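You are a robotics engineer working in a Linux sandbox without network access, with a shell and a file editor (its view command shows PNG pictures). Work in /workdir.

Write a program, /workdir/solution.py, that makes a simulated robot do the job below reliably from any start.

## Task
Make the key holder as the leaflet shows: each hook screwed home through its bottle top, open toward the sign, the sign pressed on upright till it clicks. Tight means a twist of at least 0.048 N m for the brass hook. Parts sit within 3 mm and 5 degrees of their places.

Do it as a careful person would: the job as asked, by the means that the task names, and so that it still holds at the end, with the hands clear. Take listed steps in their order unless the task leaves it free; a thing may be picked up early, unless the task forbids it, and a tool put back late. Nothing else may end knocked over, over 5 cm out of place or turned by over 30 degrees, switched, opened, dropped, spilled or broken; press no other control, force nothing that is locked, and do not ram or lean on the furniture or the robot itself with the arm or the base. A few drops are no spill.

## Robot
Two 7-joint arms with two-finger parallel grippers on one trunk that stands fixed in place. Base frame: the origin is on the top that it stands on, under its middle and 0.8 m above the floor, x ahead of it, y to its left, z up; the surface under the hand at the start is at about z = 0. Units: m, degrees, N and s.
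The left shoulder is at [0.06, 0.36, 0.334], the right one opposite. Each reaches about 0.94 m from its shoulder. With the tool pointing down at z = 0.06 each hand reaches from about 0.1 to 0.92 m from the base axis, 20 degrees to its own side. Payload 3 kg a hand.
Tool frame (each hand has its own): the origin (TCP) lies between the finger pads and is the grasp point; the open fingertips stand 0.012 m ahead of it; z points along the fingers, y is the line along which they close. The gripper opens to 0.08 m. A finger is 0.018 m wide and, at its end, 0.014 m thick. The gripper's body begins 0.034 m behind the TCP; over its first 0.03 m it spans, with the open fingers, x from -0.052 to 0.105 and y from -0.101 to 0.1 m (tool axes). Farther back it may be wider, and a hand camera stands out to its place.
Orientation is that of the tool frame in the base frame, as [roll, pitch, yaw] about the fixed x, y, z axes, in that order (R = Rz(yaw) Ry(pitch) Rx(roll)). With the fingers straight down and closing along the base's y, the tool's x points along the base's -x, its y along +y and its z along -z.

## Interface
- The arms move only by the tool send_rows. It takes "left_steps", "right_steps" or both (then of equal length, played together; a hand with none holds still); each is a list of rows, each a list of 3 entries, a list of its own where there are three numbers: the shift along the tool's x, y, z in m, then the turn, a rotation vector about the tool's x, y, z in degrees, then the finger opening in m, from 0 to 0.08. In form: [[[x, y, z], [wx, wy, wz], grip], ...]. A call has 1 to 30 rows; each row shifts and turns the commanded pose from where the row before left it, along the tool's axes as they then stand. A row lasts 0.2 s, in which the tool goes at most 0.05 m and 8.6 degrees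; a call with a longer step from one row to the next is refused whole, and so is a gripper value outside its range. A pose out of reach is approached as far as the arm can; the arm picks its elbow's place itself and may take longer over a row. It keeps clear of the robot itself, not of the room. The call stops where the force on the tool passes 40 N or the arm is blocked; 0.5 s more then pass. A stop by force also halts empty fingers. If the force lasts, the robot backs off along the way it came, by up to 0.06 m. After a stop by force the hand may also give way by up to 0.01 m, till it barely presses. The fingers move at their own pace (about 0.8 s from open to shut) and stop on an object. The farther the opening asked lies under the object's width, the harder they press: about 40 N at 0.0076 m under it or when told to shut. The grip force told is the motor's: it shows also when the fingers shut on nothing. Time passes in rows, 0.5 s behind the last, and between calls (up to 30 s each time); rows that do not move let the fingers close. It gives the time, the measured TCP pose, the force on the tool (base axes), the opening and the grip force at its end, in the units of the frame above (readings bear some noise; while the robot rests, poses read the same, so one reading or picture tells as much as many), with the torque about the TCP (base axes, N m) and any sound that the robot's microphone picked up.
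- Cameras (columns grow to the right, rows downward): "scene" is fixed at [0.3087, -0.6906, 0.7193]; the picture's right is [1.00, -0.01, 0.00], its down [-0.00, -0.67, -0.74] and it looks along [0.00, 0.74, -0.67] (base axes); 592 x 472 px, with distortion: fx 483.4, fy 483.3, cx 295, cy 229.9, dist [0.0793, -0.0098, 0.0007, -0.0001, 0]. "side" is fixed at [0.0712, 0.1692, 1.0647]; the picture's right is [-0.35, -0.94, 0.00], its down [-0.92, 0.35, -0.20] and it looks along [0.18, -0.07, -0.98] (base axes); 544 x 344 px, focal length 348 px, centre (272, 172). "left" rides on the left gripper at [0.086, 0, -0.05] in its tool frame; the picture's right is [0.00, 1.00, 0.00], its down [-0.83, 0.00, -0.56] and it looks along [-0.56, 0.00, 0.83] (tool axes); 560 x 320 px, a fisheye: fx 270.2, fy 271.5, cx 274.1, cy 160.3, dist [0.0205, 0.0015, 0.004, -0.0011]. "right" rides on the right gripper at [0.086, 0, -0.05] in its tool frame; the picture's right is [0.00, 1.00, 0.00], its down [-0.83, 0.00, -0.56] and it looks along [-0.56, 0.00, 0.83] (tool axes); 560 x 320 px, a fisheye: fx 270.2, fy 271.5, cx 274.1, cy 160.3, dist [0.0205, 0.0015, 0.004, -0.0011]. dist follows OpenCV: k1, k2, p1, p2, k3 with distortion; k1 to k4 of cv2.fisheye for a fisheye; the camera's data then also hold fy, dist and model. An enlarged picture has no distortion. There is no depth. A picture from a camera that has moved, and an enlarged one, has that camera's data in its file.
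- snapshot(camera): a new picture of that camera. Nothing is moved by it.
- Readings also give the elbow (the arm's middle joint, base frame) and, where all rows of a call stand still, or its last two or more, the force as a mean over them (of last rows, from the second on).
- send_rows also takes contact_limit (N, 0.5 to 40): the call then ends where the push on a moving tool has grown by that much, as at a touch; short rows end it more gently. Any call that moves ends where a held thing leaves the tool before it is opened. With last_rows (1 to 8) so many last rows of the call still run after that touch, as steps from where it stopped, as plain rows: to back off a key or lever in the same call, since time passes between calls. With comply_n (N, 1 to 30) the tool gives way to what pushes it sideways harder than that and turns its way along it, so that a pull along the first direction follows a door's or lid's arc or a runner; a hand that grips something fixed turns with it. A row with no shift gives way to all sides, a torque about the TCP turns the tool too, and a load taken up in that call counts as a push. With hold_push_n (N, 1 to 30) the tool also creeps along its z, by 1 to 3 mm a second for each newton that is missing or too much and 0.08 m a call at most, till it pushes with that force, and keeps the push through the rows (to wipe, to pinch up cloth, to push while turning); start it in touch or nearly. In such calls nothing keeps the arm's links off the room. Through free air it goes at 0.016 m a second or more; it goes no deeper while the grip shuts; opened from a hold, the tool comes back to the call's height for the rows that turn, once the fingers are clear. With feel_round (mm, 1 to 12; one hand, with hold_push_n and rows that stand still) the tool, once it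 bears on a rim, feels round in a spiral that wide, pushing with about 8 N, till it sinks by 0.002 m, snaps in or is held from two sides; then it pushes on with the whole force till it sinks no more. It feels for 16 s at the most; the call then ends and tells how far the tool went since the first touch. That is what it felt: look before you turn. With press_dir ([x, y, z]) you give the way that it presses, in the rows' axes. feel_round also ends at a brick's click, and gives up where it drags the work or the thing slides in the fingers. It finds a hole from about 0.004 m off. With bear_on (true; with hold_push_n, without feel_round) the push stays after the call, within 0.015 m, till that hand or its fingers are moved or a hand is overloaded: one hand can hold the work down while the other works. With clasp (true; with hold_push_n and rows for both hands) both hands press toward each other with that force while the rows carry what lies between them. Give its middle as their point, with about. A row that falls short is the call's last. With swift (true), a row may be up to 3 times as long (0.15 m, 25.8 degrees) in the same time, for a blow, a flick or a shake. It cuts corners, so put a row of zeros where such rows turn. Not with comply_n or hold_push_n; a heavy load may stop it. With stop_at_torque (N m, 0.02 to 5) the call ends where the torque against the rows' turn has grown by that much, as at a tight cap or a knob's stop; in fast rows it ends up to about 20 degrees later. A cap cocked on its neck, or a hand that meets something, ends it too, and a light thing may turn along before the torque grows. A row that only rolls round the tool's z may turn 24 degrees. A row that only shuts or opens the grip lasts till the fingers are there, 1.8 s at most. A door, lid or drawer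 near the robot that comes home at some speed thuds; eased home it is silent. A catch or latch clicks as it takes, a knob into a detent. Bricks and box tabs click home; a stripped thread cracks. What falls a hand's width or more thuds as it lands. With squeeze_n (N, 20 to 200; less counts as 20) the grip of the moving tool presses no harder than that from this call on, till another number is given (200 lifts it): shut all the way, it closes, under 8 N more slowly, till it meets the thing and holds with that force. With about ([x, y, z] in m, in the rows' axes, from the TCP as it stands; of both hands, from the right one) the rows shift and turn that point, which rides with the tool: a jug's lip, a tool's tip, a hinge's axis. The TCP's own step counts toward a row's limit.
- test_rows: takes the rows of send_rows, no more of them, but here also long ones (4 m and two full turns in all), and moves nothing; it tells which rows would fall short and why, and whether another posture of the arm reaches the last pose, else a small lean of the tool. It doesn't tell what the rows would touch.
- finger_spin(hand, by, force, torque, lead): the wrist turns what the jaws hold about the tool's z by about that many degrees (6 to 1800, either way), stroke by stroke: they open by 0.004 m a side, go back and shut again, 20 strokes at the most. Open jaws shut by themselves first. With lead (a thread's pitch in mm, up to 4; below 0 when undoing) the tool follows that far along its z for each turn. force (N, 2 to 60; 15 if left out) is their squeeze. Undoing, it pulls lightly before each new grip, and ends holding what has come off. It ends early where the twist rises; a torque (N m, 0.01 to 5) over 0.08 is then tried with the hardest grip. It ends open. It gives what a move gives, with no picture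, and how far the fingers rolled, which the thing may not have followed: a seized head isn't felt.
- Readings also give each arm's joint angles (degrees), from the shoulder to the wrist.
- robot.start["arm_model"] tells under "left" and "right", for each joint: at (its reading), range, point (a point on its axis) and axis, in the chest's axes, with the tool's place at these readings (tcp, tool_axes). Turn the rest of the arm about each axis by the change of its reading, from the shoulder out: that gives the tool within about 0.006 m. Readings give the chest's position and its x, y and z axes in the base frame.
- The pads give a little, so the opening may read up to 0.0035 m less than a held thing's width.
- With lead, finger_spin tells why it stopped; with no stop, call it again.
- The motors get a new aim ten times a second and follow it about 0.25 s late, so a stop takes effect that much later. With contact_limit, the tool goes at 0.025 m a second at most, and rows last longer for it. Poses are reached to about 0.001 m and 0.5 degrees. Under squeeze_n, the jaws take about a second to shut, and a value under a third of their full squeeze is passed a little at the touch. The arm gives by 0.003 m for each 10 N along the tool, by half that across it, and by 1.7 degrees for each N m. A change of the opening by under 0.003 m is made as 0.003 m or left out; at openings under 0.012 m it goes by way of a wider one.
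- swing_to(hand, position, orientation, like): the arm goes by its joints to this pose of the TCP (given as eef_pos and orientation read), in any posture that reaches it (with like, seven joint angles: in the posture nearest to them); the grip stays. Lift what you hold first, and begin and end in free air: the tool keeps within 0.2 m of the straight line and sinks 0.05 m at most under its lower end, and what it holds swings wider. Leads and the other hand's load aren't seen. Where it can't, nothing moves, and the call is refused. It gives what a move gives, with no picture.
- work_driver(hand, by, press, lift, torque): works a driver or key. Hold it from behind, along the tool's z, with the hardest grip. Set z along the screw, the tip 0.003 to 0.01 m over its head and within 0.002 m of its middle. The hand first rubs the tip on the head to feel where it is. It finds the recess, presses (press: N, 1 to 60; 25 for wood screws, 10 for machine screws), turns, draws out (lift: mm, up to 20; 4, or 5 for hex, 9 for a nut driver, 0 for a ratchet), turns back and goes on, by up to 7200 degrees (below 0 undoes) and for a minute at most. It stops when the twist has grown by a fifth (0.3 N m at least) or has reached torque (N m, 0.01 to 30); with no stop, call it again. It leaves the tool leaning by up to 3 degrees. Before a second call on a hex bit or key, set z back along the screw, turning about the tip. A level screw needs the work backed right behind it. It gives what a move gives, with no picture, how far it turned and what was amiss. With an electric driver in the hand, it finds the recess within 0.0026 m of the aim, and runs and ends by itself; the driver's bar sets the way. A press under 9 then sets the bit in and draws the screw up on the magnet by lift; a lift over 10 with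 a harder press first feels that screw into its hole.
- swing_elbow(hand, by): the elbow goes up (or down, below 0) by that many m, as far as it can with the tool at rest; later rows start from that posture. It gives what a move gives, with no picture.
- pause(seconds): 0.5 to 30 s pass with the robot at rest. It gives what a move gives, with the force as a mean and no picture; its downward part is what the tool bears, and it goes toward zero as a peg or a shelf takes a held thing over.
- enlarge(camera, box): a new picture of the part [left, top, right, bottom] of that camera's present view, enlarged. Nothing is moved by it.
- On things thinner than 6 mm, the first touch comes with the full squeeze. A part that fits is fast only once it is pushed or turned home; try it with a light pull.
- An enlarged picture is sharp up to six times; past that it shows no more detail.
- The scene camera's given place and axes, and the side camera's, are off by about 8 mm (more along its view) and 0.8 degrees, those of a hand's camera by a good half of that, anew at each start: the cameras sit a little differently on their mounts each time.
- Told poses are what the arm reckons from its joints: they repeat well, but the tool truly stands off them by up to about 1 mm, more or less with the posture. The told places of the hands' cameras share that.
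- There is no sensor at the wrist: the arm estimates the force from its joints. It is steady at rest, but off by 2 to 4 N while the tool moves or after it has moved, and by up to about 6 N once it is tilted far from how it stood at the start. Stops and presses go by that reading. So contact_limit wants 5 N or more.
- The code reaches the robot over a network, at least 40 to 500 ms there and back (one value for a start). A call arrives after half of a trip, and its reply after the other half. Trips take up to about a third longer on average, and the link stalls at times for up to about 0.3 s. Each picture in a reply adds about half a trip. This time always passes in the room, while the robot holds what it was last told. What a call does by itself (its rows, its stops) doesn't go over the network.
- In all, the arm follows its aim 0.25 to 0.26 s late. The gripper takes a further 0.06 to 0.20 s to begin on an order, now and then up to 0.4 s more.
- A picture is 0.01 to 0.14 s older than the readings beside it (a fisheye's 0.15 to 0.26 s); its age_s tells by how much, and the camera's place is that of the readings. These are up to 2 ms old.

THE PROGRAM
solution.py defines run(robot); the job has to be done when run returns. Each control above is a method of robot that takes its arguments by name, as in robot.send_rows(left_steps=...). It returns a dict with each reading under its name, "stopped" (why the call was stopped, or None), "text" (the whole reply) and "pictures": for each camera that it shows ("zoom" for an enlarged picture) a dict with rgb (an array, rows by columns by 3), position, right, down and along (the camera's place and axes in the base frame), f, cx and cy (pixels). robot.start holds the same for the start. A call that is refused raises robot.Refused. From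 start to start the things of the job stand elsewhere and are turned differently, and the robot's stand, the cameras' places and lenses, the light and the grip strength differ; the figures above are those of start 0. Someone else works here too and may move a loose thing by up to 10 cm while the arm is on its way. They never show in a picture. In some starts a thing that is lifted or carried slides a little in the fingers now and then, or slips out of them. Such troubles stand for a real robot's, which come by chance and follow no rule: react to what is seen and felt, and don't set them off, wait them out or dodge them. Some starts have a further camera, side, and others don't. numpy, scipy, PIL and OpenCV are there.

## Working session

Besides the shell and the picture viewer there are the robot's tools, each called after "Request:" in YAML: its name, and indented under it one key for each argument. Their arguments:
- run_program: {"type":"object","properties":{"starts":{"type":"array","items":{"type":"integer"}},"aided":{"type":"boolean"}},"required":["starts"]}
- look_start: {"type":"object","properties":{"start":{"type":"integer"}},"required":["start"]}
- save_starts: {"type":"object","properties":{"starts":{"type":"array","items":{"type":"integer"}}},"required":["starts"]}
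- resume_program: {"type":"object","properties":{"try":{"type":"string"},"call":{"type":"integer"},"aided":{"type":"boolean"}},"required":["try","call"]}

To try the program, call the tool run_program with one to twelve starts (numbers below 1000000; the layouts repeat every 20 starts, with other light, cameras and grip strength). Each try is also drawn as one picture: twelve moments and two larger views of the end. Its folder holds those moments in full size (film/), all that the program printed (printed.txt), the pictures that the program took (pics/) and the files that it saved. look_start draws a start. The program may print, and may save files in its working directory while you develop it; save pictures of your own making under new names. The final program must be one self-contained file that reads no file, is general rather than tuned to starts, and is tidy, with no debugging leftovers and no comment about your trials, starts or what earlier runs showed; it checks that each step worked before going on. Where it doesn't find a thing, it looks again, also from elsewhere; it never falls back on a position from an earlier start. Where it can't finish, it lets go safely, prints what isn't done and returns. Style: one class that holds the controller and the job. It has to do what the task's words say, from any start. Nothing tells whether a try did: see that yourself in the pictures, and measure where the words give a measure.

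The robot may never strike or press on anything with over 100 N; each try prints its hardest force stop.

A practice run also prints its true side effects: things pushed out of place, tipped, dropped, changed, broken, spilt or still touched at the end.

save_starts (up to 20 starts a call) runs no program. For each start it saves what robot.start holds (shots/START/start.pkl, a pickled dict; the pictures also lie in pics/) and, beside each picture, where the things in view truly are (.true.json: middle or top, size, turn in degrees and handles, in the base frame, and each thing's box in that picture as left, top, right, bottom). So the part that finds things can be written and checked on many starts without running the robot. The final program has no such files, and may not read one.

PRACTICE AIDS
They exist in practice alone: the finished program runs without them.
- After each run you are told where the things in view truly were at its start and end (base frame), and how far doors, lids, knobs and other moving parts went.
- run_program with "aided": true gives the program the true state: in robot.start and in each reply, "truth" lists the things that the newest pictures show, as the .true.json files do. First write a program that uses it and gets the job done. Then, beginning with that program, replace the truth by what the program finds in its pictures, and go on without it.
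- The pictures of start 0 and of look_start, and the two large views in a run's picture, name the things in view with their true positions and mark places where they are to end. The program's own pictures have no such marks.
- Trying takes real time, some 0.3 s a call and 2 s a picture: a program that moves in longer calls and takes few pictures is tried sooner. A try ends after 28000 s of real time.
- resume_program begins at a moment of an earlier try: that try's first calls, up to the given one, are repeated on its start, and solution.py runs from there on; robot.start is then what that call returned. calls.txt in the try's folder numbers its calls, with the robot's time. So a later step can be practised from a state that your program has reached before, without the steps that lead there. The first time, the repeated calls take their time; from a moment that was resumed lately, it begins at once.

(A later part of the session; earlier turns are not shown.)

```bash
cd /workdir && cat solution.py | sed -n 1,420p
```

```text
"""Makes the key holder: tops into their seats, the sign onto its pegs, the hooks screwed home.

Poses are 4 x 4 matrices, lengths are metres and angles degrees. The plaque's frame lies on the
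table under its middle, with x toward the hook rack and y toward the red seat.
"""
import re

import cv2
import numpy as np
from scipy.optimize import least_squares
from scipy.spatial.transform import Rotation

MM = 0.001
UP = np.array([0.0, 0.0, 1.0])

# The arms: side of the trunk, and the turn that the last joint allows, counted from straight out.
SIDE, OTHER = {'left': 1, 'right': -1}, {'left': 'right', 'right': 'left'}
WRIST_RANGE = {'left': (-29, 299), 'right': (61, 389)}
WRIST_BACK, WRIST_ASIDE = 0.207, 0.088
ARM_SPAN = (0.2, 0.705)
UPRIGHT_RADIUS = 0.091
PARK_OUT, PARK_ASIDE, PARK_HEIGHT, SWING_HEIGHT = 0.37, 0.24, 0.38, 0.3
PARK_JOINTS = [-33, -20, 0, 133, 0, 67, -33]
FINGERTIP = 0.012
GAP = 0.038
GOES, IN_A_ROW = 12, 4
LEANS = (0, 15, -15, 30, -30, 40, 50)
FINE_LEANS = LEANS + (-37, -22, -7, 7, 22, 35, 43, 46, 48, 52, 54, 57)

# Solids as (x from, x to, y from, y to, z from, z to): the hand in the tool's frame, ...
HAND = [(-0.022, 0.022, -0.102, 0.102, -0.11, -0.034), (-0.032, 0.032, -0.06, 0.06, -0.11, -0.06),
        (-0.052, -0.026, -0.016, 0.016, -0.081, -0.046), (0.068, 0.095, -0.022, 0.022, -0.085, -0.049),
        (0.032, 0.106, -0.022, 0.022, -0.095, -0.06)]
FOREARM = (-0.06, 0.06, -0.06, 0.06, -0.30, -0.12)
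# ... in the plaque's frame the board with what is fixed on it ...
BOARD = (-0.11, 0.18, -0.35, 0.35, 0.0, 0.009)
PLAQUE = (-0.055, 0.055, -0.19, 0.19, 0.009, 0.027)
RACK = (0.115, 0.145, -0.19, 0.19, 0.009, 0.032)
FITTINGS = [(-0.069, 0.069, -0.115, 0.115, 0.009, 0.018), (-0.034, 0.034, -0.205, 0.205, 0.009, 0.018),
            (0.154, 0.175, -0.3, 0.3, 0.009, 0.033), (0.028, 0.036, 0.036, 0.044, 0.027, 0.035),
            (0.028, 0.036, -0.044, -0.036, 0.027, 0.035), RACK]
# ... and the room left to the things on either side of the board, and to the leaflet that leans behind it.
KEEP_OUT = [(0.09, 0.7, -1.0, -0.455, 0.0, 0.23), (-0.11, 0.09, -1.0, -0.48, 0.0, 0.035),
            (-0.085, 0.025, -0.48, -0.417, 0.0, 0.022), (-0.095, 0.7, 0.433, 1.0, 0.0, 0.032)]
LEAFLET, LEAFLET_X, LEAFLET_LEAN = (0.0, 0.3, -0.25, 0.5, -0.1, 0.315), 0.215, 28
# The part of the table in which loose parts are looked for: its middle's x and its size.
WATCHED_X, WATCHED = 0.025, np.array([0.48, 0.94])

# The leaflet's order of the tops, with each one's hue, the leeway of that hue and its least saturation.
TOPS = {'red': (0, 11, 0.25), 'orange': (22, 7, 0.4), 'yellow': (56, 15, 0.2),
        'green': (126, 19, 0.18), 'blue': (224, 20, 0.15)}
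TEAL, BRASS, WOOD = (178, 16, 0.25), (46, 12, 0.5), (30, 14, 0.2)
SEAT_X, SEAT_PITCH, SEAT_FLOOR, SEAT_RADIUS, PILOT_RADIUS = -0.022, 0.075, 0.023, 0.016, 0.0019
TOP_RADIUS, TOP_HEIGHT, TOP_HOLE, TOP_GRIP = 0.015, 0.012, 0.0025, 0.0173
TOP_PROFILE = [(0.0149, 0.0), (0.0147, 0.011), (0.01455, 0.0116), (0.0137, 0.012)]

SIGN = (-0.06, 0.06, -0.015, 0.015, 0.0, 0.014)
SIGN_X, SIGN_GRIP = 0.032, 0.016
# How it can lie, flat or over an edge: its height, and its tilts about its length and its width.
SIGN_LIES = [(0.009, 0, 0), (0.0, 0, 0), (0.027, 0, 0), (0.006, 22, 0), (0.006, -22, 0), (0.009, 0, 9), (0.009, 0, -9),
             (0.022, 0, 13), (0.022, 0, -13)]
PEG_Y, PEG_HOLE = 0.04, 0.004
PEG_PROFILE = [(0.004, 0.0), (0.004, 0.006), (0.00275, 0.008)]
LETTERS = [np.array(outline) * MM for outline in (
    [(-20.5, 10.3), (-20.5, -10.2), (-16.4, -10.2), (-16.4, -0.6), (-14.3, -10.2), (-10.2, -10.2), (-12.8, 0.9),
     (-10.5, 10.3), (-14.6, 10.3), (-16.4, 2.4), (-16.4, 10.3)],
    [(-9.3, 10.3), (-9.3, -10.2), (-0.9, -10.2), (-0.9, -6.2), (-5.2, -6.2), (-5.2, -1.5), (-1.3, -1.5), (-1.3, 2.4),
     (-5.2, 2.4), (-5.2, 6.3), (-1.1, 6.3), (-1.1, 10.3)],
    [(-0.2, 10.3), (2.9, -3.3), (2.9, -10.2), (6.7, -10.2), (6.7, -3.3), (9.9, 10.3), (5.9, 10.3), (4.8, 3.6),
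     (3.7, 10.3)],
    [(15.4, 10.5), (12.8, 10.0), (11.4, 8.8), (10.6, 6.8), (10.7, 4.0), (11.7, 1.6), (15.9, -2.8), (16.5, -4.3),
     (16.4, -6.2), (15.5, -6.9), (14.5, -6.1), (14.5, -2.6), (10.6, -2.6), (10.7, -6.0), (11.3, -8.3), (13.0, -9.9),
     (15.7, -10.5), (18.3, -9.9), (19.7, -8.5), (20.5, -5.9), (20.5, -2.8), (19.4, -0.2), (15.2, 4.1), (14.4, 5.9),
     (15.3, 7.0), (16.3, 6.3), (16.4, 4.4), (20.4, 4.4), (20.2, 6.9), (19.4, 8.8), (17.8, 10.1)])]

# A hook, from the top of its loop down, with x the way that it is open.
RACK_X, HOOK_RACKED, HOOK_SET, HOOK_HOME = 0.13, 0.108, 0.113, 0.11
HOOK_LOOP = (-0.025, 0.025, -0.005, 0.005, -0.046, 0.002)
HOOK_SHANK = (-0.005, 0.005, -0.005, 0.005, -0.096, -0.046)
WIRE_RADIUS, HOOK_TIP = 0.00165, np.array([0.0, 0.0, -0.0968])
WIRE = np.array([(x, 0, z) for x, z in (
    (21.5, -31), (22.6, -20.5), (20.1, -12.5), (14.5, -5), (5.3, -1), (-4.2, -0.5), (-13.2, -4.2), (-19.7, -11),
    (-22.7, -20), (-22.5, -29), (-18.2, -37.7), (-3.5, -49.7), (0, -55.7), (0, -73))]) * MM
COLLAR_PROFILE = [(0.00165, -0.073), (0.0048, -0.0752), (0.0048, -0.076)]
THREAD_PROFILE = [(0.00175, -0.085), (0.00175, -0.0928), (0.0001, -0.0968)]
NUDGES = np.array([(x, y, 0) for x, y in (
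    (0, 0), (0, 0), (1.5, 0), (-1.5, 0), (0, 1.5), (0, -1.5), (3, 0), (-3, 0))]) * MM
DIPS = np.array([(x, y, 0) for x, y in ((0, 0), (-1.3, 0), (1.3, 0), (0, -1.3), (0, 1.3))]) * MM
OVERRUN = 0.01
HALF_TURNS, PAST_HOME, CLEAR_OF_LOOP, HOOK_GAP = 12, 8, 0.06, 0.02
HANDING_OVER = (0.38, 0.0, 0.26)


class KeyHolder:
    """The controller of the two arms and their cameras, and the job that is done with them."""

    def __init__(self, robot):
        self.robot = robot
        self.reading = dict(robot.start)
        chest = np.array(robot.start['chest position'])
        self.shoulder = {hand: chest + robot.start['arm_model'][hand]['point'][0] for hand in SIDE}
        self.uprights = np.array([chest[:2] - (0.03, 0)] + [shoulder[:2] for shoulder in self.shoulder.values()])
        self.bulk = np.vstack([self.filled(solid, 0.04) for solid in HAND + [FOREARM]])
        self.aim = {hand: self.measured(hand) for hand in SIDE}
        self.opening = dict.fromkeys(SIDE, 0.08)
        self.lens = {hand: robot.start['pictures'][hand] for hand in SIDE}
        self.mount = {hand: self.between(self.aim[hand], self.told_camera(self.lens[hand])) for hand in SIDE}
        self.mount_error = {hand: np.eye(4) for hand in SIDE}
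        self.hand = None
        self.held, self.held_aside = None, None
        self.plaque = None
        self.parts = {}
        self.done = set()
        self.vain_views, self.refusals, self.blocked_grasps = [], [], []
        self.clicked = self.cramped = self.face_down = False

    # ---- Geometry ----

    @staticmethod
    def pose(shift=(0, 0, 0), turn=(0, 0, 0)):
        pose = np.eye(4)
        pose[:3, :3] = Rotation.from_rotvec(np.array(turn, float), degrees=True).as_matrix()
        pose[:3, 3] = shift
        return pose

    @staticmethod
    def turn_of(pose):
        return Rotation.from_matrix(pose[:3, :3]).as_rotvec(degrees=True)

    @staticmethod
    def between(start, end):
        return np.linalg.inv(start) @ end

    @staticmethod
    def carry(pose, points):
        return np.asarray(points, float) @ pose[:3, :3].T + pose[:3, 3]

    @staticmethod
    def tilt_of(pose):
        return np.degrees(np.arccos(min(1.0, abs(pose[2, 2]))))

    @staticmethod
    def heading_of(pose):
        return np.degrees(np.arctan2(pose[1, 0], pose[0, 0]))

    @staticmethod
    def wrapped(angle, middle=0.0):
        return (angle - middle + 180) % 360 - 180 + middle

    @staticmethod
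    def ring(radius, height=0.0, count=48):
        angles = np.arange(count) * 2 * np.pi / count
        return np.c_[radius * np.cos(angles), radius * np.sin(angles), np.full(count, height)]

    @staticmethod
    def filled(solid, spacing):
        spans = [np.linspace(low, high, int(np.ceil((high - low) / spacing)) + 1)
                 for low, high in np.reshape(solid, (3, 2))]
        return np.stack(np.meshgrid(*spans), -1).reshape(-1, 3)

    @staticmethod
    def combinations(*choices):
        return np.stack(np.meshgrid(*choices), -1).reshape(-1, len(choices)).astype(float)

    def close(self, pose, other, distance, angle):
        step = self.between(pose, other)
        return np.linalg.norm(step[:3, 3]) < distance and np.linalg.norm(self.turn_of(step)) < angle

    def raised(self, pose, height):
        return self.pose(height * UP) @ pose

    def backed(self, tool, distance):
        return tool @ self.pose((0, 0, -distance))

    def downward(self, point, heading, lean=0.0):
        """The tool pointing down at a point, its camera toward a heading, leant about its closing line."""
        return self.pose(point, heading * UP) @ self.pose(turn=(180, 0, 0)) @ self.pose(turn=(0, lean, 0))

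    @staticmethod
    def swing(axis, onto=UP):
        """The shortest turn that takes the direction onto to the direction axis."""
        hinge = np.cross(onto, axis)
        sine = np.linalg.norm(hinge)
        return hinge / max(sine, 1e-9) * np.degrees(np.arctan2(sine, onto @ axis))

    # ---- Reach and room ----

    def wrist(self, hand, tool):
        """How far the wrist is from the shoulder, and the last joint's turn, for a pose of the tool."""
        along = tool[:3, 2]
        flange = tool[:3, 3] - WRIST_BACK * along - self.shoulder[hand]
        outward = flange - (flange @ along) * along
        outward /= np.linalg.norm(outward)
        turn = np.degrees(np.arctan2(-tool[:3, 0] @ np.cross(along, outward), tool[:3, 0] @ outward))
        return np.linalg.norm(flange - WRIST_ASIDE * outward), self.wrapped(turn, np.mean(WRIST_RANGE[hand]))

    def elbow_room(self, hand, tool):
        """How freely the hand moves near the robot itself: zero where it can go no nearer, one where it is free."""
        aside = np.linalg.norm(self.carry(tool, self.bulk)[:, None, :2] - self.uprights, axis=2).min()
        return min((aside - UPRIGHT_RADIUS) / 0.02, (self.wrist(hand, tool)[0] - ARM_SPAN[0]) / 0.07)

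    def strain(self, hand, tool):
        """Zero for a pose in easy reach, one at the edge of the arm's range, infinite beyond it."""
        span, turn = self.wrist(hand, tool)
        low, high = WRIST_RANGE[hand]
        spare = min(self.elbow_room(hand, tool), (ARM_SPAN[1] - span) / 0.035, (min(turn - low, high - turn) - 5) / 35)
        return max(0.0, 1 - spare) if spare >= 0 else np.inf

    def obstacles(self, but=None):
        """All that stands in the way, as frame, solid and the rounding of its upright edges."""
        found = [(np.eye(4), (-1, 2, -2, 2, -1, 0.28 if self.plaque is None else 0.0), 0.0)]
        if self.plaque is not None:
            found += [(self.plaque, solid, 0.0) for solid in [BOARD, PLAQUE] + FITTINGS + KEEP_OUT]
            found.append((self.plaque @ self.pose((LEAFLET_X, 0, 0), (0, LEAFLET_LEAN, 0)), LEAFLET, 0.0))
        if self.held_aside:
            found += [(self.aim[OTHER[self.hand]], solid, 0.0) for solid in HAND + [FOREARM]]
        for name, pose in self.parts.items():
            if name != but and not (self.held and self.held[0] == name):
                found += [(pose, solid, rounding) for solid, rounding in self.shape(name)]
        frames = np.linalg.inv(np.array([frame for frame, _, _ in found]))
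        solids = np.array([solid for _, solid, _ in found]).reshape(-1, 3, 2)
        frames[:, :3, 3] -= solids.mean(2)
        return frames, np.diff(solids)[..., 0] / 2, np.array([rounding for _, _, rounding in found])

    @staticmethod
    def shape(name):
        if name in TOPS:
            return [((-TOP_RADIUS, TOP_RADIUS, -TOP_RADIUS, TOP_RADIUS, 0.0, TOP_HEIGHT), TOP_RADIUS)]
        return [(SIGN, 0.0)] if name == 'sign' else [(HOOK_LOOP, 0.0), (HOOK_SHANK, 0.0)]

    def body(self, opening, load=None):
        """Points that fill the hand, and the part that it holds, in the tool's frame."""
        half = opening / 2
        finger = np.vstack([self.filled((-0.009, 0.009, half, half + 0.0145, -0.004, FINGERTIP), 0.006),
                            self.filled((-0.01, 0.01, half + 0.006, half + 0.027, -0.034, -0.014), 0.011)])
        points = [finger, finger * (1, -1, 1), self.filled(FOREARM, 0.04)]
        points += [self.filled(solid, 0.015) for solid in HAND]
        if load:
            points += [self.carry(load[1], self.filled(solid, 0.012)) for solid, _ in self.shape(load[0])]
        return np.vstack(points)

    @staticmethod
    def room(pose, points, obstacles):
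        """The least distance from points, given in a pose's frame, to the obstacles."""
        frames, halves, roundings = obstacles
        placed = frames @ pose
        beyond = np.abs(points @ placed[:, :3, :3].transpose(0, 2, 1) + placed[:, None, :3, 3]) - halves[:, None]
        flat = np.maximum(beyond[..., :2] + roundings[:, None, None], 0)
        aside = np.maximum(np.hypot(flat[..., 0], flat[..., 1]) - roundings[:, None], 0)
        return np.hypot(aside, np.maximum(beyond[..., 2], 0)).min()

    # ---- Motion ----

    def measured(self, hand):
        pose = self.pose(self.reading[hand + '_eef_pos'])
        pose[:3, :3] = Rotation.from_euler('xyz', self.reading[hand + '_orientation'], degrees=True).as_matrix()
        return pose

    def width(self):
        return self.reading[self.hand + '_width']

    def rows(self, poses):
        steps = [self.between(start, end) for start, end in zip([self.aim[self.hand]] + poses, poses)]
        return [[step[:3, 3].tolist(), self.turn_of(step).tolist(), self.opening[self.hand]] for step in steps]

    def send(self, rows, **options):
        """Plays rows on the working hand. Tells whether a stop that the options ask for ended them."""
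        hand = self.hand
        reply = self.robot.send_rows(**{hand + '_steps': rows}, **options)
        self.reading.update(reply)
        self.clicked |= any(sound in str(reply.get('heard')) for sound in ('snap', 'click'))
        for shift, turn, _ in rows:
            self.aim[hand] = self.aim[hand] @ self.pose(shift, turn)
        short = 'out of reach' in reply['text'] and not self.close(self.aim[hand], self.measured(hand), 0.004, 3)
        self.cramped = short or 'blocked' in str(reply['stopped'])
        if self.cramped:
            self.refusals += [(hand, self.aim[hand])] * 3
        if reply['stopped'] or short:
            self.aim[hand] = self.measured(hand)
        if self.held and self.width() < self.held[2] / 2:
            name, self.held = self.held[0], None
            if name in self.loose():
                del self.parts[name]
            raise RuntimeError(f'the {self.title(name)} left the fingers')
        if short or (reply['stopped'] and not {'contact_limit', 'stop_at_torque'} & set(options)):
            raise RuntimeError(reply['stopped'] or 'a pose was out of reach')
        return bool(reply['stopped'])

    def follow(self, poses, **options):
        rows = self.rows(poses)
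        return any(self.send(rows[first:first + 30], **options) for first in range(0, len(rows), 30))

    def line(self, start, end, pace=0.04):
        shift, turn = end[:3, 3] - start[:3, 3], self.turn_of(self.between(start, end))
        count = max(1, int(np.ceil(max(np.linalg.norm(shift) / pace, np.linalg.norm(turn) / 8.4))))
        return [self.pose(shift * share) @ start @ self.pose(turn=turn * share)
                for share in np.arange(1, count + 1) / count]

    def move(self, goal, pace=0.04, rest=0, **options):
        return self.follow(self.line(self.aim[self.hand], goal, pace) + [goal] * rest, **options)

    def settle_at(self, goal):
        """Goes to a near pose and takes out what the arm is left off it by."""
        self.move(goal, 0.02, rest=2)
        self.aim[self.hand] = self.measured(self.hand)
        if np.linalg.norm((self.aim[self.hand] - goal)[:3, 3]) > 0.3 * MM:
            self.move(goal, rest=1)

    def feel_to(self, goal, pace, enough=0.0):
        """Moves toward a goal till the tool meets something, or is near enough. Returns how far short it is left.

        The force that the arm reckons can mimic a touch, so a touch counts only if a second go gets no farther.
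        """
        short = np.inf
        while self.move(goal, pace, contact_limit=8):
            before, short = short, np.linalg.norm((self.aim[self.hand] - goal)[:3, 3])
            if short <= enough or before - short < 0.8 * MM:
                return short
        return 0.0

    def set_opening(self, opening, **options):
        self.opening[self.hand] = opening
        self.send([[[0, 0, 0], [0, 0, 0], opening]], **options)

    def sweep(self, start, goal):
        """Poses from start to goal that turn the wrist the way that it can go."""
        ends = []
        for tool in (start, goal):
            lean = self.swing(-tool[:3, 2])
            out = tool[:3, 3] - WRIST_BACK * tool[:3, 2] - self.shoulder[self.hand]
            heading = self.wrapped(self.heading_of(self.pose(turn=-lean) @ tool),
                                   np.degrees(np.arctan2(out[1], out[0])) + self.wrist(self.hand, tool)[1])
            ends.append(np.r_[tool[:3, 3], lean, heading])
        change = ends[1] - ends[0]
        count = max(1, int(np.ceil(max(np.linalg.norm(change[:3]) / 0.038, np.linalg.norm(change[3:]) / 8))))
        return [self.pose(state[:3], state[3:6]) @ self.downward((0, 0, 0), state[6])
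                for state in np.linspace(ends[0], ends[1], count + 1)]

    def arched(self, poses, direction, free):
        """The poses, each shifted in a direction till it is free, and then as far as makes them one arch."""
        needs = [next((shift for shift in np.arange(0, 0.4, 0.01) if free(self.pose(shift * direction) @ pose)), 0.0)
                 for pose in poses]
        arch = np.array(needs)
        for first in range(len(needs)):
            for last in range(first + 2, len(needs)):
                chord = np.linspace(needs[first], needs[last], last - first + 1)
                arch[first:last + 1] = np.maximum(arch[first:last + 1], chord)
        return [self.pose(shift * direction) @ pose for pose, shift in zip(poses, arch)]

    def route(self, goal):
        """Poses to the goal that bow out from the robot and arch over all obstacles."""
        hand, start = self.hand, self.aim[self.hand]
        points, obstacles = self.body(max(self.width(), self.opening[hand]), self.held), self.obstacles()
        poses = self.sweep(start, goal)
        if len(poses) > 2:
            bowed = self.arched(poses, np.array([1.0, 0, 0]), lambda pose: self.elbow_room(hand, pose) > 0.6)
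            poses = [start] + bowed[1:-1] + [goal]
        poses = self.arched(poses, UP, lambda pose: self.room(pose, points, obstacles) > 0.016)
        rise, fall = poses[0][2, 3] > start[2, 3] + MM, poses[-1][2, 3] > goal[2, 3] + MM
        poses = [start] + poses[:1] * 2 * int(rise) + poses[1:] + [poses[-1], goal] * int(fall)
        return [pose for before, after in zip(poses, poses[1:]) for pose in self.line(before, after, 0.048)]

    def reaches(self, poses, leeway=3):
        """Asks the robot whether the working hand can follow these poses; a few of the first may fall short."""
        poses = poses[::-1][::len(poses) // 28 + 1][::-1]
        text = self.robot.test_rows(**{self.hand + '_steps': self.rows(poses)})['text']
        short = re.search(r'fall short: row (?:\d+, )*(\d+)', text)
        return short is None or int(short[1]) <= min(leeway, len(poses) - 4)

    def ease_out(self):
        """Frees a hand that has come to the edge of the arm's range, by a short move up and away from that edge."""
        if not self.held and self.opening[self.hand] == 0 and self.width() > MM:
            self.set_opening(GAP)
        hand, start, self.cramped = self.hand, self.aim[self.hand], False
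        points, obstacles, ways = self.body(self.width(), self.held), self.obstacles(), []
        for shift in (-0.06 * start[:3, 2], *self.ring(0.02, 0.055, 8), *self.ring(0.05, 0.035, 8)):
            poses = self.line(start, self.pose(shift) @ start, 0.01)
            room = min(self.room(pose, points, obstacles) for pose in poses)
            ways.append((min(self.strain(hand, poses[-1]), 2) + 3 * max(0.0, 1 - room / 0.003), poses))
        for _, poses in sorted(ways, key=lambda way: way[0]):
            if self.reaches(poses, leeway=0):
                self.follow(poses, contact_limit=10)
                break

    def travel(self, goal, opening=None):
        if opening is not None:
            self.opening[self.hand] = opening
        self.follow(self.route(goal) + [goal] * 2)
        self.aim[self.hand] = self.measured(self.hand)

    def upper_arm_roll(self):
        return abs(self.reading[self.hand + '_joint angles'][2])

    def straighten(self, place):
        """Takes the arm by its joints to its waiting posture, elbow up: swung aside, that is in the other arm's way."""
        self.reading.update(self.robot.swing_to(hand=self.hand, position=place, orientation=[180, 0, 180],
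                                                like=PARK_JOINTS))
        self.aim[self.hand], self.cramped = self.measured(self.hand), False

    def park(self):
        if self.hand:
            x, y, _ = self.shoulder[self.hand].tolist()
            place = [x + PARK_OUT, y + PARK_ASIDE * SIDE[self.hand], PARK_HEIGHT]
            try:
                self.travel(self.downward(place, 180))
            except RuntimeError:
                # A wound-up wrist can't follow the route, but high over the work there is room to unwind it.
                if not self.cramped or self.aim[self.hand][2, 3] < SWING_HEIGHT:
                    raise
                self.straighten(place)
            if self.upper_arm_roll() > 10:
                self.tried(self.straighten, place)
            self.hand = None
        return True

    def use(self, hand):
        """Makes this the working hand; the other one waits out of its way."""
        if self.hand != hand:
            self.park()
            self.hand = hand
```

```bash
cd /workdir && cp solution.py tmp/solution_074_clean.py && rm -rf tmp/src_bak_074 && cp -r src tmp/src_bak_074 && sed -n 420,860p solution.py
```

```text
            self.hand = hand

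    def switch_to(self, hand):
        """Makes this the working hand while the other one stays where it is, with what it holds."""
        self.hand, self.held, self.held_aside = hand, self.held_aside, self.held

    def setbacks(self, place):
        """For each hand, what counts against it for having been refused, or having fallen short, at a place."""
        there = [hand for hand, end in self.refusals if np.linalg.norm((end - place)[:2, 3]) < 0.05]
        return {hand: min(0.2 * there.count(hand), 2.0) for hand in SIDE}

    def first_in_reach(self, options):
        """Of (cost, hand, poses to pass, ...) the cheapest that the robot says it can follow.

        A refusal counts against that hand's options at that place, and most against those that end in a like pose.
        """
        costs, hands = np.array([option[0] for option in options], float), np.array([option[1] for option in options])
        ends = np.reshape([option[2][-1] for option in options], (-1, 4, 4))

        def doubt(hand, refused):
            there = (hands == hand) & (np.linalg.norm((ends - refused)[:, :3, 3], axis=1) < 0.13)
            return there * (0.1 + np.maximum(0, 0.4 - np.linalg.norm(ends - refused, axis=(1, 2))))

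        costs += sum(doubt(*refusal) for refusal in self.refusals)
        for _ in range(70):
            if not np.isfinite(costs).any():
                break
            best = np.argmin(costs + 0.4 * (hands != self.hand))
            _, hand, poses = options[best][:3]
            self.use(hand)
            if self.reaches(self.route(poses[0]) + list(poses[1:])):
                return options[best]
            self.refusals.append((hand, poses[-1]))
            costs += doubt(hand, poses[-1])
            costs[best] = np.inf
        return None

    # ---- Cameras ----

    @staticmethod
    def told_camera(picture):
        pose = np.eye(4)
        pose[:3, :3] = Rotation.from_matrix(np.c_[picture['right'], picture['down'], picture['along']]).as_matrix()
        pose[:3, 3] = picture['position']
        return pose

    def project(self, picture, points):
        x, y, z = np.moveaxis(self.carry(np.linalg.inv(picture['eye']), points), -1, 0)
        if picture.get('model') == 'fisheye':
            aside = np.maximum(np.hypot(x, y), 1e-9)
            angle = np.arctan2(aside, z)
            scale = angle * (1 + sum(k * angle ** (2 * n + 2) for n, k in enumerate(picture['dist']))) / aside
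        else:
            scale = 1 / np.maximum(z, 1e-3)
        return np.stack([picture['cx'] + picture['f'] * scale * x,
                         picture['cy'] + picture.get('fy', picture['f']) * scale * y], -1)

    @staticmethod
    def sight(picture, pixel):
        """The direction in which a pixel of an enlarged picture looks."""
        ray = picture['eye'][:3, :3] @ (pixel[0] - picture['cx'], pixel[1] - picture['cy'], picture['f'])
        return ray / np.linalg.norm(ray)

    def at_height(self, picture, pixel, height):
        eye, ray = picture['eye'][:3, 3], self.sight(picture, pixel)
        return eye + ray * (height - eye[2]) / ray[2]

    @staticmethod
    def pixels_per_metre(picture, point):
        return picture['f'] / np.linalg.norm(point - picture['eye'][:3, 3])

    @staticmethod
    def sample(image, pixels):
        pixels = np.asarray(pixels, np.float32)
        return cv2.remap(image, pixels[..., 0], pixels[..., 1], cv2.INTER_LINEAR)

    def photo(self, points=None):
        """A picture of the working hand's camera: all its view, or the part round some points, enlarged."""
        hand = self.hand
        if points is None:
            reply = self.robot.snapshot(camera=hand)
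            picture = reply['pictures'][hand]
        else:
            eye = self.measured(hand) @ self.mount[hand] @ self.mount_error[hand]
            pixels = self.project({**self.lens[hand], 'eye': eye}, points)
            limit = np.array(self.lens[hand]['rgb'].shape[1::-1]) - 1
            side = np.clip(np.ptp(pixels, axis=0).max(), 70, limit.min())
            corner = np.clip((pixels.min(0) + pixels.max(0) - side) / 2, 0, limit - side)
            reply = self.robot.enlarge(camera=hand, box=[int(edge) for edge in (*corner, *(corner + side))])
            picture = reply['pictures']['zoom']
        self.reading.update(reply)
        return {**picture, 'eye': self.told_camera(picture) @ self.mount_error[hand], 'tool': self.measured(hand)}

    def viewpoint(self, hand, target, distance, heading, lean):
        """The pose of the tool from which its camera looks straight at a target."""
        tool = self.downward((0, 0, 0), heading, lean)
        tool[:3, 3] = target - self.carry(tool @ self.mount[hand], (0, 0, distance))
        return tool

    def plan_view(self, picture, frame, size, step):
        """What a picture shows of a frame's xy plane, true to scale, and the place of each of its cells."""
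        xs, ys = (np.arange(-round(side / 2 / step), round(side / 2 / step) + 1) * step for side in size)
        places = self.carry(frame, np.stack([*np.meshgrid(xs, ys), np.zeros((len(ys), len(xs)))], -1))
        shrink = self.pixels_per_metre(picture, frame[:3, 3]) * step
        image = cv2.GaussianBlur(picture['rgb'], (0, 0), shrink / 2) if shrink > 1.5 else picture['rgb']
        return self.sample(image, self.project(picture, places)), places

    def likeness(self, rgb, tint, leniency=0.0):
        """From 0 to 1, how well each pixel has a colour."""
        hue, leeway, least = tint
        hsv = cv2.cvtColor(rgb.astype(np.float32) / 255, cv2.COLOR_RGB2HSV)
        leeway = leeway * (1 + leniency) * (0.6 + 0.8 * hsv[..., 1])
        return (np.clip(1.5 - np.abs(self.wrapped(hsv[..., 0] - hue)) / leeway, 0, 1)
                * np.clip((hsv[..., 1] - least * (1 - leniency / 2)) / 0.15 + 0.5, 0, 1)
                * np.clip(hsv[..., 2] / 0.05 - 1, 0, 1)).astype(np.float32)

    @staticmethod
    def contrast(picture):
        """The picture in colours in which shading counts less than a change of hue."""
        lab = cv2.cvtColor(picture['rgb'].astype(np.float32) / 255, cv2.COLOR_RGB2Lab)
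        return lab * np.float32((0.6, 1, 1))

    def find_hole(self, picture, point, radius, leeway, tint):
        """The pixel of a hole with the tint all round it, within leeway of where a point shows. Else None."""
        scale = self.pixels_per_metre(picture, point)
        zoom = 4 / (radius * scale)
        half = int(leeway * scale * zoom) + 10
        steps = np.arange(-half, half + 1) / zoom
        pixels = self.project(picture, point) + np.stack(np.meshgrid(steps, steps), -1)
        image = cv2.GaussianBlur(picture['rgb'], (0, 0), 0.5 / zoom) if zoom < 0.7 else picture['rgb']
        patch = self.sample(image, pixels).astype(np.float32)
        smooth = cv2.GaussianBlur(patch, (0, 0), 1.5)
        around = np.array([np.roll(smooth, np.round(shift[1::-1]).astype(int), (0, 1))
                           for shift in self.ring(8.5, count=12)])
        brighter = np.maximum(np.linalg.norm(around, axis=3), np.linalg.norm(smooth, axis=2))
        score = np.min(np.linalg.norm(around - smooth, axis=3) / (brighter + 1), 0)
        score *= np.mean([self.likeness(shifted, tint, 1.0) for shifted in around], 0)
        row, column = np.add(np.unravel_index(score[9:-9, 9:-9].argmax(), score[9:-9, 9:-9].shape), 9)
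        if score[row, column] < 0.15:
            return None
        near, rim = np.s_[row - 7:row + 8, column - 7:column + 8], np.median(around[:, row, column], 0)
        inward = smooth[row, column] - rim
        weights = np.clip(2 * (patch[near] - rim) @ inward / (inward @ inward + 1e-6) - 0.4, 1e-6, 1)[..., None]
        return (pixels[near] * weights).sum((0, 1)) / weights.sum()

    # ---- Fitting outlines to pictures ----

    @staticmethod
    def closed(corners):
        return np.stack([corners, np.roll(corners, -1, 0)], 1)

    @staticmethod
    def dotted(pieces):
        """Points along the straight pieces of an outline, with its direction at each."""
        lengths = np.linalg.norm(pieces[:, 1] - pieces[:, 0], axis=1)
        counts = np.ceil(lengths / (2 * MM)).astype(int)
        shares = np.concatenate([(np.arange(count) + 0.5) / count for count in counts])[:, None]
        first, last = np.repeat(pieces, counts, 0).transpose(1, 0, 2)
        return first + (last - first) * shares, (last - first) / np.repeat(lengths, counts)[:, None]

    def hull(self, picture, pose, points):
        """The outline, in its own frame, of a solid with these corners."""
        pixels = self.project(picture, self.carry(pose, points)).astype(np.float32)
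        return self.closed(points[cv2.convexHull(pixels, returnPoints=False)[:, 0]])

    def silhouette(self, picture, pose, profile, count=48):
        """The outline of a turned part with a profile of (radius, height)."""
        return self.hull(picture, pose, np.vstack([self.ring(radius, height, count) for radius, height in profile]))

    def in_view(self, picture, points):
        """Which points lie inside the picture and clear of the fingers in it."""
        pixels = self.project(picture, points)
        size = picture['rgb'].shape[1::-1]
        covered = np.zeros(size[::-1], np.uint8)
        half = self.width() / 2 - MM
        for side in (1, -1):
            for solid in ((-0.0095, 0.0095, half, half + 0.017, -0.008, FINGERTIP + MM),
                          (-0.011, 0.011, half + 0.002, half + 0.028, -0.034, -0.006)):
                corners = self.project(picture, self.carry(picture['tool'], self.filled(solid, 1) * (1, side, 1)))
                cv2.fillConvexPoly(covered, cv2.convexHull(corners.astype(np.int32)), 1)
        inside = np.clip(pixels, 3, np.subtract(size, 4))
        return np.all(inside == pixels, -1) & (covered[inside[..., 1].astype(int), inside[..., 0].astype(int)] == 0)

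    def edges(self, picture, image, points, tangents, reach):
        """Across the outline at each point, the strongest edge within reach: its pixel, normal and strength."""
        pixels = self.project(picture, points)
        along = self.project(picture, points + 0.1 * MM * tangents) - pixels
        along /= np.linalg.norm(along, axis=1, keepdims=True) + 1e-9
        normals = along[:, ::-1] * (1, -1)
        offsets = np.arange(-np.ceil(2 * reach) - 2, np.ceil(2 * reach) + 3) / 2
        across = pixels[:, None] + offsets[:, None] * normals[:, None]
        profiles = np.mean([self.sample(image, across + slide * along[:, None]) for slide in (-1.5, 0, 1.5)], 0)
        slopes = np.linalg.norm(profiles[:, 2:] - profiles[:, :-2], axis=2)
        best = (slopes * (1 - 0.4 * (offsets[1:-1] / offsets[-1]) ** 2))[:, 1:-1].argmax(1) + 1
        before, peak, after = (slopes[np.arange(len(best)), best + shift] for shift in (-1, 0, 1))
        between = np.clip((after - before) / (2 * np.maximum(2 * peak - before - after, 1e-6)), -1, 1)
        return pixels + (offsets[best + 1] + between / 2)[:, None] * normals, normals, peak

    def fit(self, picture, guess, outline, slack, reaches, start=None):
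        """The pose at which a part's outline lies on the picture's edges, and the share of it that does.

        Slack tells how far the pose may be off the guess: in mm along its axes and in degrees about them.
        """
        image = cv2.GaussianBlur(self.contrast(picture), (0, 0), 0.8)
        step = self.between(guess, guess if start is None else start)
        change, slack = np.r_[step[:3, 3] / MM, self.turn_of(step)], np.array(slack, float)
        scale = self.pixels_per_metre(picture, guess[:3, 3]) * MM
        noise = max(0.12 * scale, 0.35)

        def placed(change):
            return guess @ self.pose(change[:3] * MM, change[3:])

        for reach in reaches:
            points, tangents = self.dotted(outline(placed(change)))
            seen = self.in_view(picture, self.carry(placed(change), points))
            if seen.sum() < 0.3 * len(seen):
                return guess, 0.0
            points, tangents = points[seen], tangents[seen] @ placed(change)[:3, :3].T
            found, normals, strength = self.edges(picture, image, self.carry(placed(change), points), tangents,
                                                  reach * scale)
            trust = np.clip(strength / np.median(strength), 0, 1) * 20 / len(points)

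            def misses(change):
                return np.sum((self.project(picture, self.carry(placed(change), points)) - found) * normals, 1) / noise

            for _ in range(3):
                miss = misses(change)
                slopes = np.array([(misses(change + nudge) - miss) / 0.01 for nudge in 0.01 * np.eye(6)])
                weighted = slopes * trust / (1 + (miss / max(1.5, reach * scale / noise / 3)) ** 2)
                change = change - np.linalg.solve(weighted @ slopes.T + np.diag(slack ** -2),
                                                  weighted @ miss + change / slack ** 2)
        return placed(change), np.mean((np.abs(misses(change)) < 2) & (strength > 0.7))

    def best_of(self, picture, poses, points, tangents, walls):
        """Of many poses, the one that puts most of an outline on edges; a point counts where its wall shows."""
        scale = self.pixels_per_metre(picture, poses[0, :3, 3]) * MM
        image = cv2.GaussianBlur(self.contrast(picture), (0, 0), 0.45 * scale)
        axes = poses[:, :3, :3].transpose(0, 2, 1)
        places = points @ axes + poses[:, None, :3, 3]
        pixels = self.project(picture, places)
        along = self.project(picture, places + MM * tangents @ axes) - pixels
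        along /= np.linalg.norm(along, axis=2, keepdims=True) + 1e-9
        down, right = (self.sample(slope, pixels) * scale for slope in np.gradient(image, axis=(0, 1)))
        strength = np.linalg.norm(right * along[..., 1:] - down * along[..., :1], axis=2)
        shown = np.sum((walls @ axes) * (picture['eye'][:3, 3] - places), 2) > 0
        return poses[np.argmax(np.sum(shown * strength / (strength + 6), 1) / (shown.sum(1) + 4))]

    def top_outline(self, picture, pose, sunk):
        """The outline of a top and its hole; of one that may be sunk in a seat, without its foot."""
        outer = self.silhouette(picture, pose, TOP_PROFILE)
        if sunk:
            outer = outer[outer[..., 2].min(1) > TOP_HEIGHT / 2]
        return np.vstack([outer, self.closed(self.ring(TOP_HOLE, TOP_HEIGHT, 16))])

    def fit_top(self, picture, colour, guess, leeway, tilts, slack, sunk=False):
        """The pose of a top in an enlarged picture: first by its hole, then by its outline. None if it isn't there."""
        face = self.carry(guess, (0, 0, TOP_HEIGHT))
        hole = self.find_hole(picture, face, TOP_HOLE, leeway, TOPS[colour])
        if hole is None:
            return None
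        eye, ray = picture['eye'][:3, 3], self.sight(picture, hole)
        faces = eye + np.outer(np.linalg.norm(face - eye) + np.linspace(-leeway, leeway, 9), ray)
        turns = self.filled((-tilts, tilts, -tilts, tilts, 0, 0), 6)
        turns = np.array([guess @ self.pose(turn=turn) for turn in turns if np.linalg.norm(turn) <= tilts + 4])
        poses = np.repeat(turns, len(faces), 0)
        poses[:, :3, 3] = np.tile(faces, (len(turns), 1)) - TOP_HEIGHT * poses[:, :3, 2]
        circle = self.ring(1.0, count=32)
        rims = np.vstack([self.ring(*TOP_PROFILE[2], 32), self.ring(*TOP_PROFILE[0], 32)])
        start = self.best_of(picture, poses, rims, np.tile(np.cross(UP, circle), (2, 1)),
                             np.vstack([np.tile(UP, (32, 1)), circle * (not sunk)]))
        pose, share = self.fit(picture, guess, lambda pose: self.top_outline(picture, pose, sunk), slack,
                               (1.3, 0.9, 0.6, 0.45), start)
        return pose if share > 0.6 else None

    def fit_seat(self, picture, colour):
        """The frame of a seat's floor from an enlarged picture, or None if it doesn't show."""
        guess = self.seat(colour)
        hole = self.find_hole(picture, guess[:3, 3], PILOT_RADIUS, 0.005, TEAL)
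        if hole is None:
            return None
        guess[:3, 3] = self.at_height(picture, hole, guess[2, 3])
        outline = np.vstack([self.closed(self.ring(PILOT_RADIUS, 0.0, 24)),
                             self.closed(self.ring(SEAT_RADIUS, PLAQUE[5] - SEAT_FLOOR))])
        return self.fit(picture, guess, lambda pose: outline, (1, 1, 0.5, 0.05, 0.05, 0.01), (0.5, 0.35, 0.3))[0]

    def fit_pegs(self, picture):
        """The frame in which the sign lies on the plaque, from the two pegs in a picture. None if one doesn't show."""
        guess, places = self.sign_place(), []
        for side in (1, -1):
            foot = guess @ self.pose((side * PEG_Y, 0, 0))
            view, cells = self.plan_view(picture, self.raised(foot, 0.004), (0.026, 0.026), 0.25 * MM)
            lab = self.contrast({'rgb': view})
            brown = cv2.filter2D(lab[..., 1] - np.median(lab[..., 1]), -1, self.disc(17))[26:-26, 26:-26]
            if brown.max() < 8:
                return None
            start = foot.copy()
            start[:2, 3] = cells[26:-26, 26:-26].reshape(-1, 3)[brown.argmax(), :2]
            pose, share = self.fit(picture, start, lambda pose: self.silhouette(picture, pose, PEG_PROFILE),
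                                   (2, 2, 0.05, 0.05, 0.05, 0.01), (1.2, 0.8, 0.5))
            if share < 0.35:
                return None
            places.append(pose[:3, 3])
        eye, along = picture['eye'][:3, 3], places[0] - places[1]
        stretch = 2 * PEG_Y / np.linalg.norm(along)
        if abs(stretch - 1) > 0.03:
            return None
        return self.pose(eye + (np.mean(places, 0) - eye) * stretch, np.degrees(np.arctan2(along[1], along[0])) * UP)

    @staticmethod
    def disc(radius):
        rows, columns = np.ogrid[-radius:radius + 1, -radius:radius + 1]
        inside = (np.hypot(rows, columns) <= radius).astype(np.float32)
        return inside / inside.sum()

    def drawing(self, outlines, heading, half, step):
        """Filled outlines, turned by a heading, on a square of cells about their origin."""
        canvas = np.zeros((8 * half + 4,) * 2, np.uint8)
        turned = self.pose(turn=heading * UP)[:2, :2]
        for outline in outlines:
            cv2.fillPoly(canvas, [np.round(outline @ turned.T * 4 / step + 4 * half + 1.5).astype(np.int32)], 255)
        return cv2.resize(canvas, (2 * half + 1,) * 2, interpolation=cv2.INTER_AREA).astype(np.float32) / 255

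    def peg_holes(self):
        return [self.ring(PEG_HOLE, SIGN[5], 16) + (x, 0, 0) for x in (-PEG_Y, PEG_Y)]

    def face_outline(self):
        face = self.filled(SIGN[:4] + (SIGN[5],) * 2, 1)[[0, 1, 3, 2]]
        return np.vstack([self.closed(face)] + [self.closed(np.c_[letter, np.full(len(letter), SIGN[5])])
                                                for letter in LETTERS])

    def back_outline(self, picture, pose):
        return np.vstack([self.hull(picture, pose, self.filled(SIGN, 1)), *map(self.closed, self.peg_holes())])

    def find_word(self, picture, guess):
        """The pose, in the plane of a guess and near it, at which the sign's word shows. None if it doesn't."""
        step, best, pose = 0.5 * MM, 0.55, None
        view, cells = self.plan_view(picture, guess @ self.pose((0, 0, SIGN[5])), (0.08, 0.08), step)
        for heading in np.add.outer((0, 180), np.arange(-12, 13, 4)).ravel():
            word = self.drawing(LETTERS, heading, 50, step)[22:-22]
            match = cv2.matchTemplate(-view[..., 1].astype(np.float32), word, cv2.TM_CCOEFF_NORMED)
            row, column = np.unravel_index(match.argmax(), match.shape)
            if match.max() > best:
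                best, pose = match.max(), guess @ self.pose(turn=heading * UP)
                pose[:3, 3] = cells[row + 28, column + 50] - SIGN[5] * guess[:3, 2]
        return pose

    def find_peg_holes(self, picture, guess):
        """The pose, in the plane of a guess and near it, at which the sign's back shows a hole or both. Else None."""
        step, best, pose = 0.5 * MM, 0.5, None
        holes = self.drawing([hole[:, :2] for hole in self.peg_holes()], 0, 108, step)[83:-83]
        for heading in range(-12, 13, 2):
            turned = guess @ self.pose(turn=heading * UP)
            view, cells = self.plan_view(picture, turned @ self.pose((0, 0, SIGN[5])), (0.14, 0.06), step)
            view = np.where(self.in_view(picture, cells), view[..., 1], np.median(view[45:-45, 100:-100, 1]))
            match = cv2.matchTemplate(-view.astype(np.float32), holes, cv2.TM_CCOEFF_NORMED)
            row, column = np.unravel_index(match.argmax(), match.shape)
            if match.max() > best:
                best, pose = match.max(), turned
                pose[:3, 3] = cells[row + 25, column + 108] - SIGN[5] * guess[:3, 2]
        return pose

    def fit_sign(self, picture, guesses, slack, back=False):
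        """The pose of the sign, with z out of its face or back. None if that side doesn't show near one of the guesses.

        It is found first by its word or its holes, then by all its edges.
        """
        def outline(pose):
            return self.back_outline(picture, pose) if back else self.face_outline()

        find = self.find_peg_holes if back else self.find_word
        reaches = (4, 3, 2, 1.2, 0.8, 0.6) if back else (1.5, 1.2, 1.0, 0.8, 0.6)
        best, pose = 0.6, None
        for guess in guesses:
            start = find(picture, guess) if best < 0.88 else None
            if start is not None:
                fitted, share = self.fit(picture, start, outline, slack, reaches)
                if share > best:
                    best, pose = share + 0.03, fitted
        return pose

    def hook_outline(self, picture, pose):
        """The edges of a hook, in its own frame, that the wire itself doesn't hide from the camera."""
        eye = self.carry(np.linalg.inv(pose), picture['eye'][:3, 3])
        wire = np.vstack([np.linspace(first, last, int(np.linalg.norm(last - first) / (2 * MM)) + 1, endpoint=False)
                          for first, last in zip(WIRE, WIRE[1:])] + [WIRE[-1:]])
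        pieces = self.closed(wire)[:-1]
        aside = np.cross(pieces[:, 1] - pieces[:, 0], pieces[:, 0] - eye)[:, None]
        aside *= WIRE_RADIUS / (np.linalg.norm(aside, axis=2, keepdims=True) + 1e-12)
        thread = self.silhouette(picture, pose, THREAD_PROFILE, 8)
        pieces = np.vstack([pieces + aside, pieces - aside, self.silhouette(picture, pose, COLLAR_PROFILE, 24),
                            thread[thread[..., 2].min(1) < THREAD_PROFILE[0][1]]])
        rays = pieces.mean(1) - eye
        lengths = np.linalg.norm(rays, axis=1, keepdims=True)
        along = rays / lengths @ (wire - eye).T
        hidden = (along < lengths - 3 * MM) & (np.sum((wire - eye) ** 2, 1) - along ** 2 < (0.8 * WIRE_RADIUS) ** 2)
        return pieces[~hidden.any(1)]

    def fit_hook(self, picture, guess, moves, slack, sunk=False):
        """The pose of a hook: first the likeliest moves from the guess, then each by all its edges. Else None."""
        def outline(pose):
            pieces = self.hook_outline(picture, pose)
            return pieces[pieces[..., 2].min(1) > THREAD_PROFILE[0][1] + MM] if sunk else pieces

        points, tangents = self.dotted(outline(guess))
        toward = self.carry(np.linalg.inv(guess), picture['eye'][:3, 3]) - points
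        poses = np.array([guess @ self.pose(move[:3] * MM, move[3:]) for move in moves])
        starts = [self.best_of(picture, batch, points, tangents, toward) for batch in np.array_split(poses, 15)]
        pose, share = max((self.fit(picture, guess, outline, slack, (1.0, 0.8, 0.6, 0.45), start) for start in starts),
                          key=lambda fitted: fitted[1])
        return pose if share > 0.45 else None

    def brass_lines(self, name, picture, point):
        """From 0 to 1, how much each pixel round a point looks like brass wire that is no other hook's."""
        scale = self.pixels_per_metre(picture, point) * MM
        behind = cv2.medianBlur(picture['rgb'], 2 * int(6 * scale) + 1)
        thin = self.contrast(picture) - self.contrast({'rgb': behind})
        tinted = np.linalg.norm(thin, axis=2) * self.likeness(picture['rgb'], BRASS)
        lines = np.tanh(np.maximum(thin[..., 2] - 2, tinted) / 12)
        for other, pose in self.parts.items():
            if other.endswith('hook') and other != name:
                wire = self.project(picture, self.carry(pose, WIRE)).astype(np.int32)
                cv2.polylines(lines, [wire], False, 0.0, int(7 * scale))
        return lines, scale

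    def trace_hook(self, name, pictures, poses, spread):
        """Breeds poses of a hook toward the one whose wire lies on brass in all pictures. Returns it and its score.

        Spread tells how far the poses may be off, in mm.
        """
        wire = self.dotted(self.closed(np.vstack([WIRE, HOOK_TIP]))[:-1])[0][::2]
        middle, chance = wire.mean(0), np.random.default_rng(0)
        views = [(picture, *self.brass_lines(name, picture, poses[:, :3, 3].mean(0))) for picture in pictures]
        for stride in np.geomspace(spread, 0.25, 22):
            points = wire @ poses[:, :3, :3].transpose(0, 2, 1) + poses[:, None, :3, 3]
            found = [self.sample(cv2.GaussianBlur(lines, (0, 0), (0.9 + 0.35 * stride) * scale),
                                 self.project(picture, points)) for picture, lines, scale in views]
            facing = np.max([np.abs(poses[:, :3, 1] @ picture['eye'][:3, 2]) for picture in pictures], 0)
            scores = np.mean(np.sqrt(np.maximum(found, 0)), (0, 2)) * facing ** (0.03 + 0.05 * stride)
            best = poses[np.argsort(-scores)[:int(12 + 25 * stride)]]
            moves = np.tile(np.eye(4), (3000, 1, 1))
            sizes = stride * chance.uniform(0.2, 1, (3000, 1))
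```

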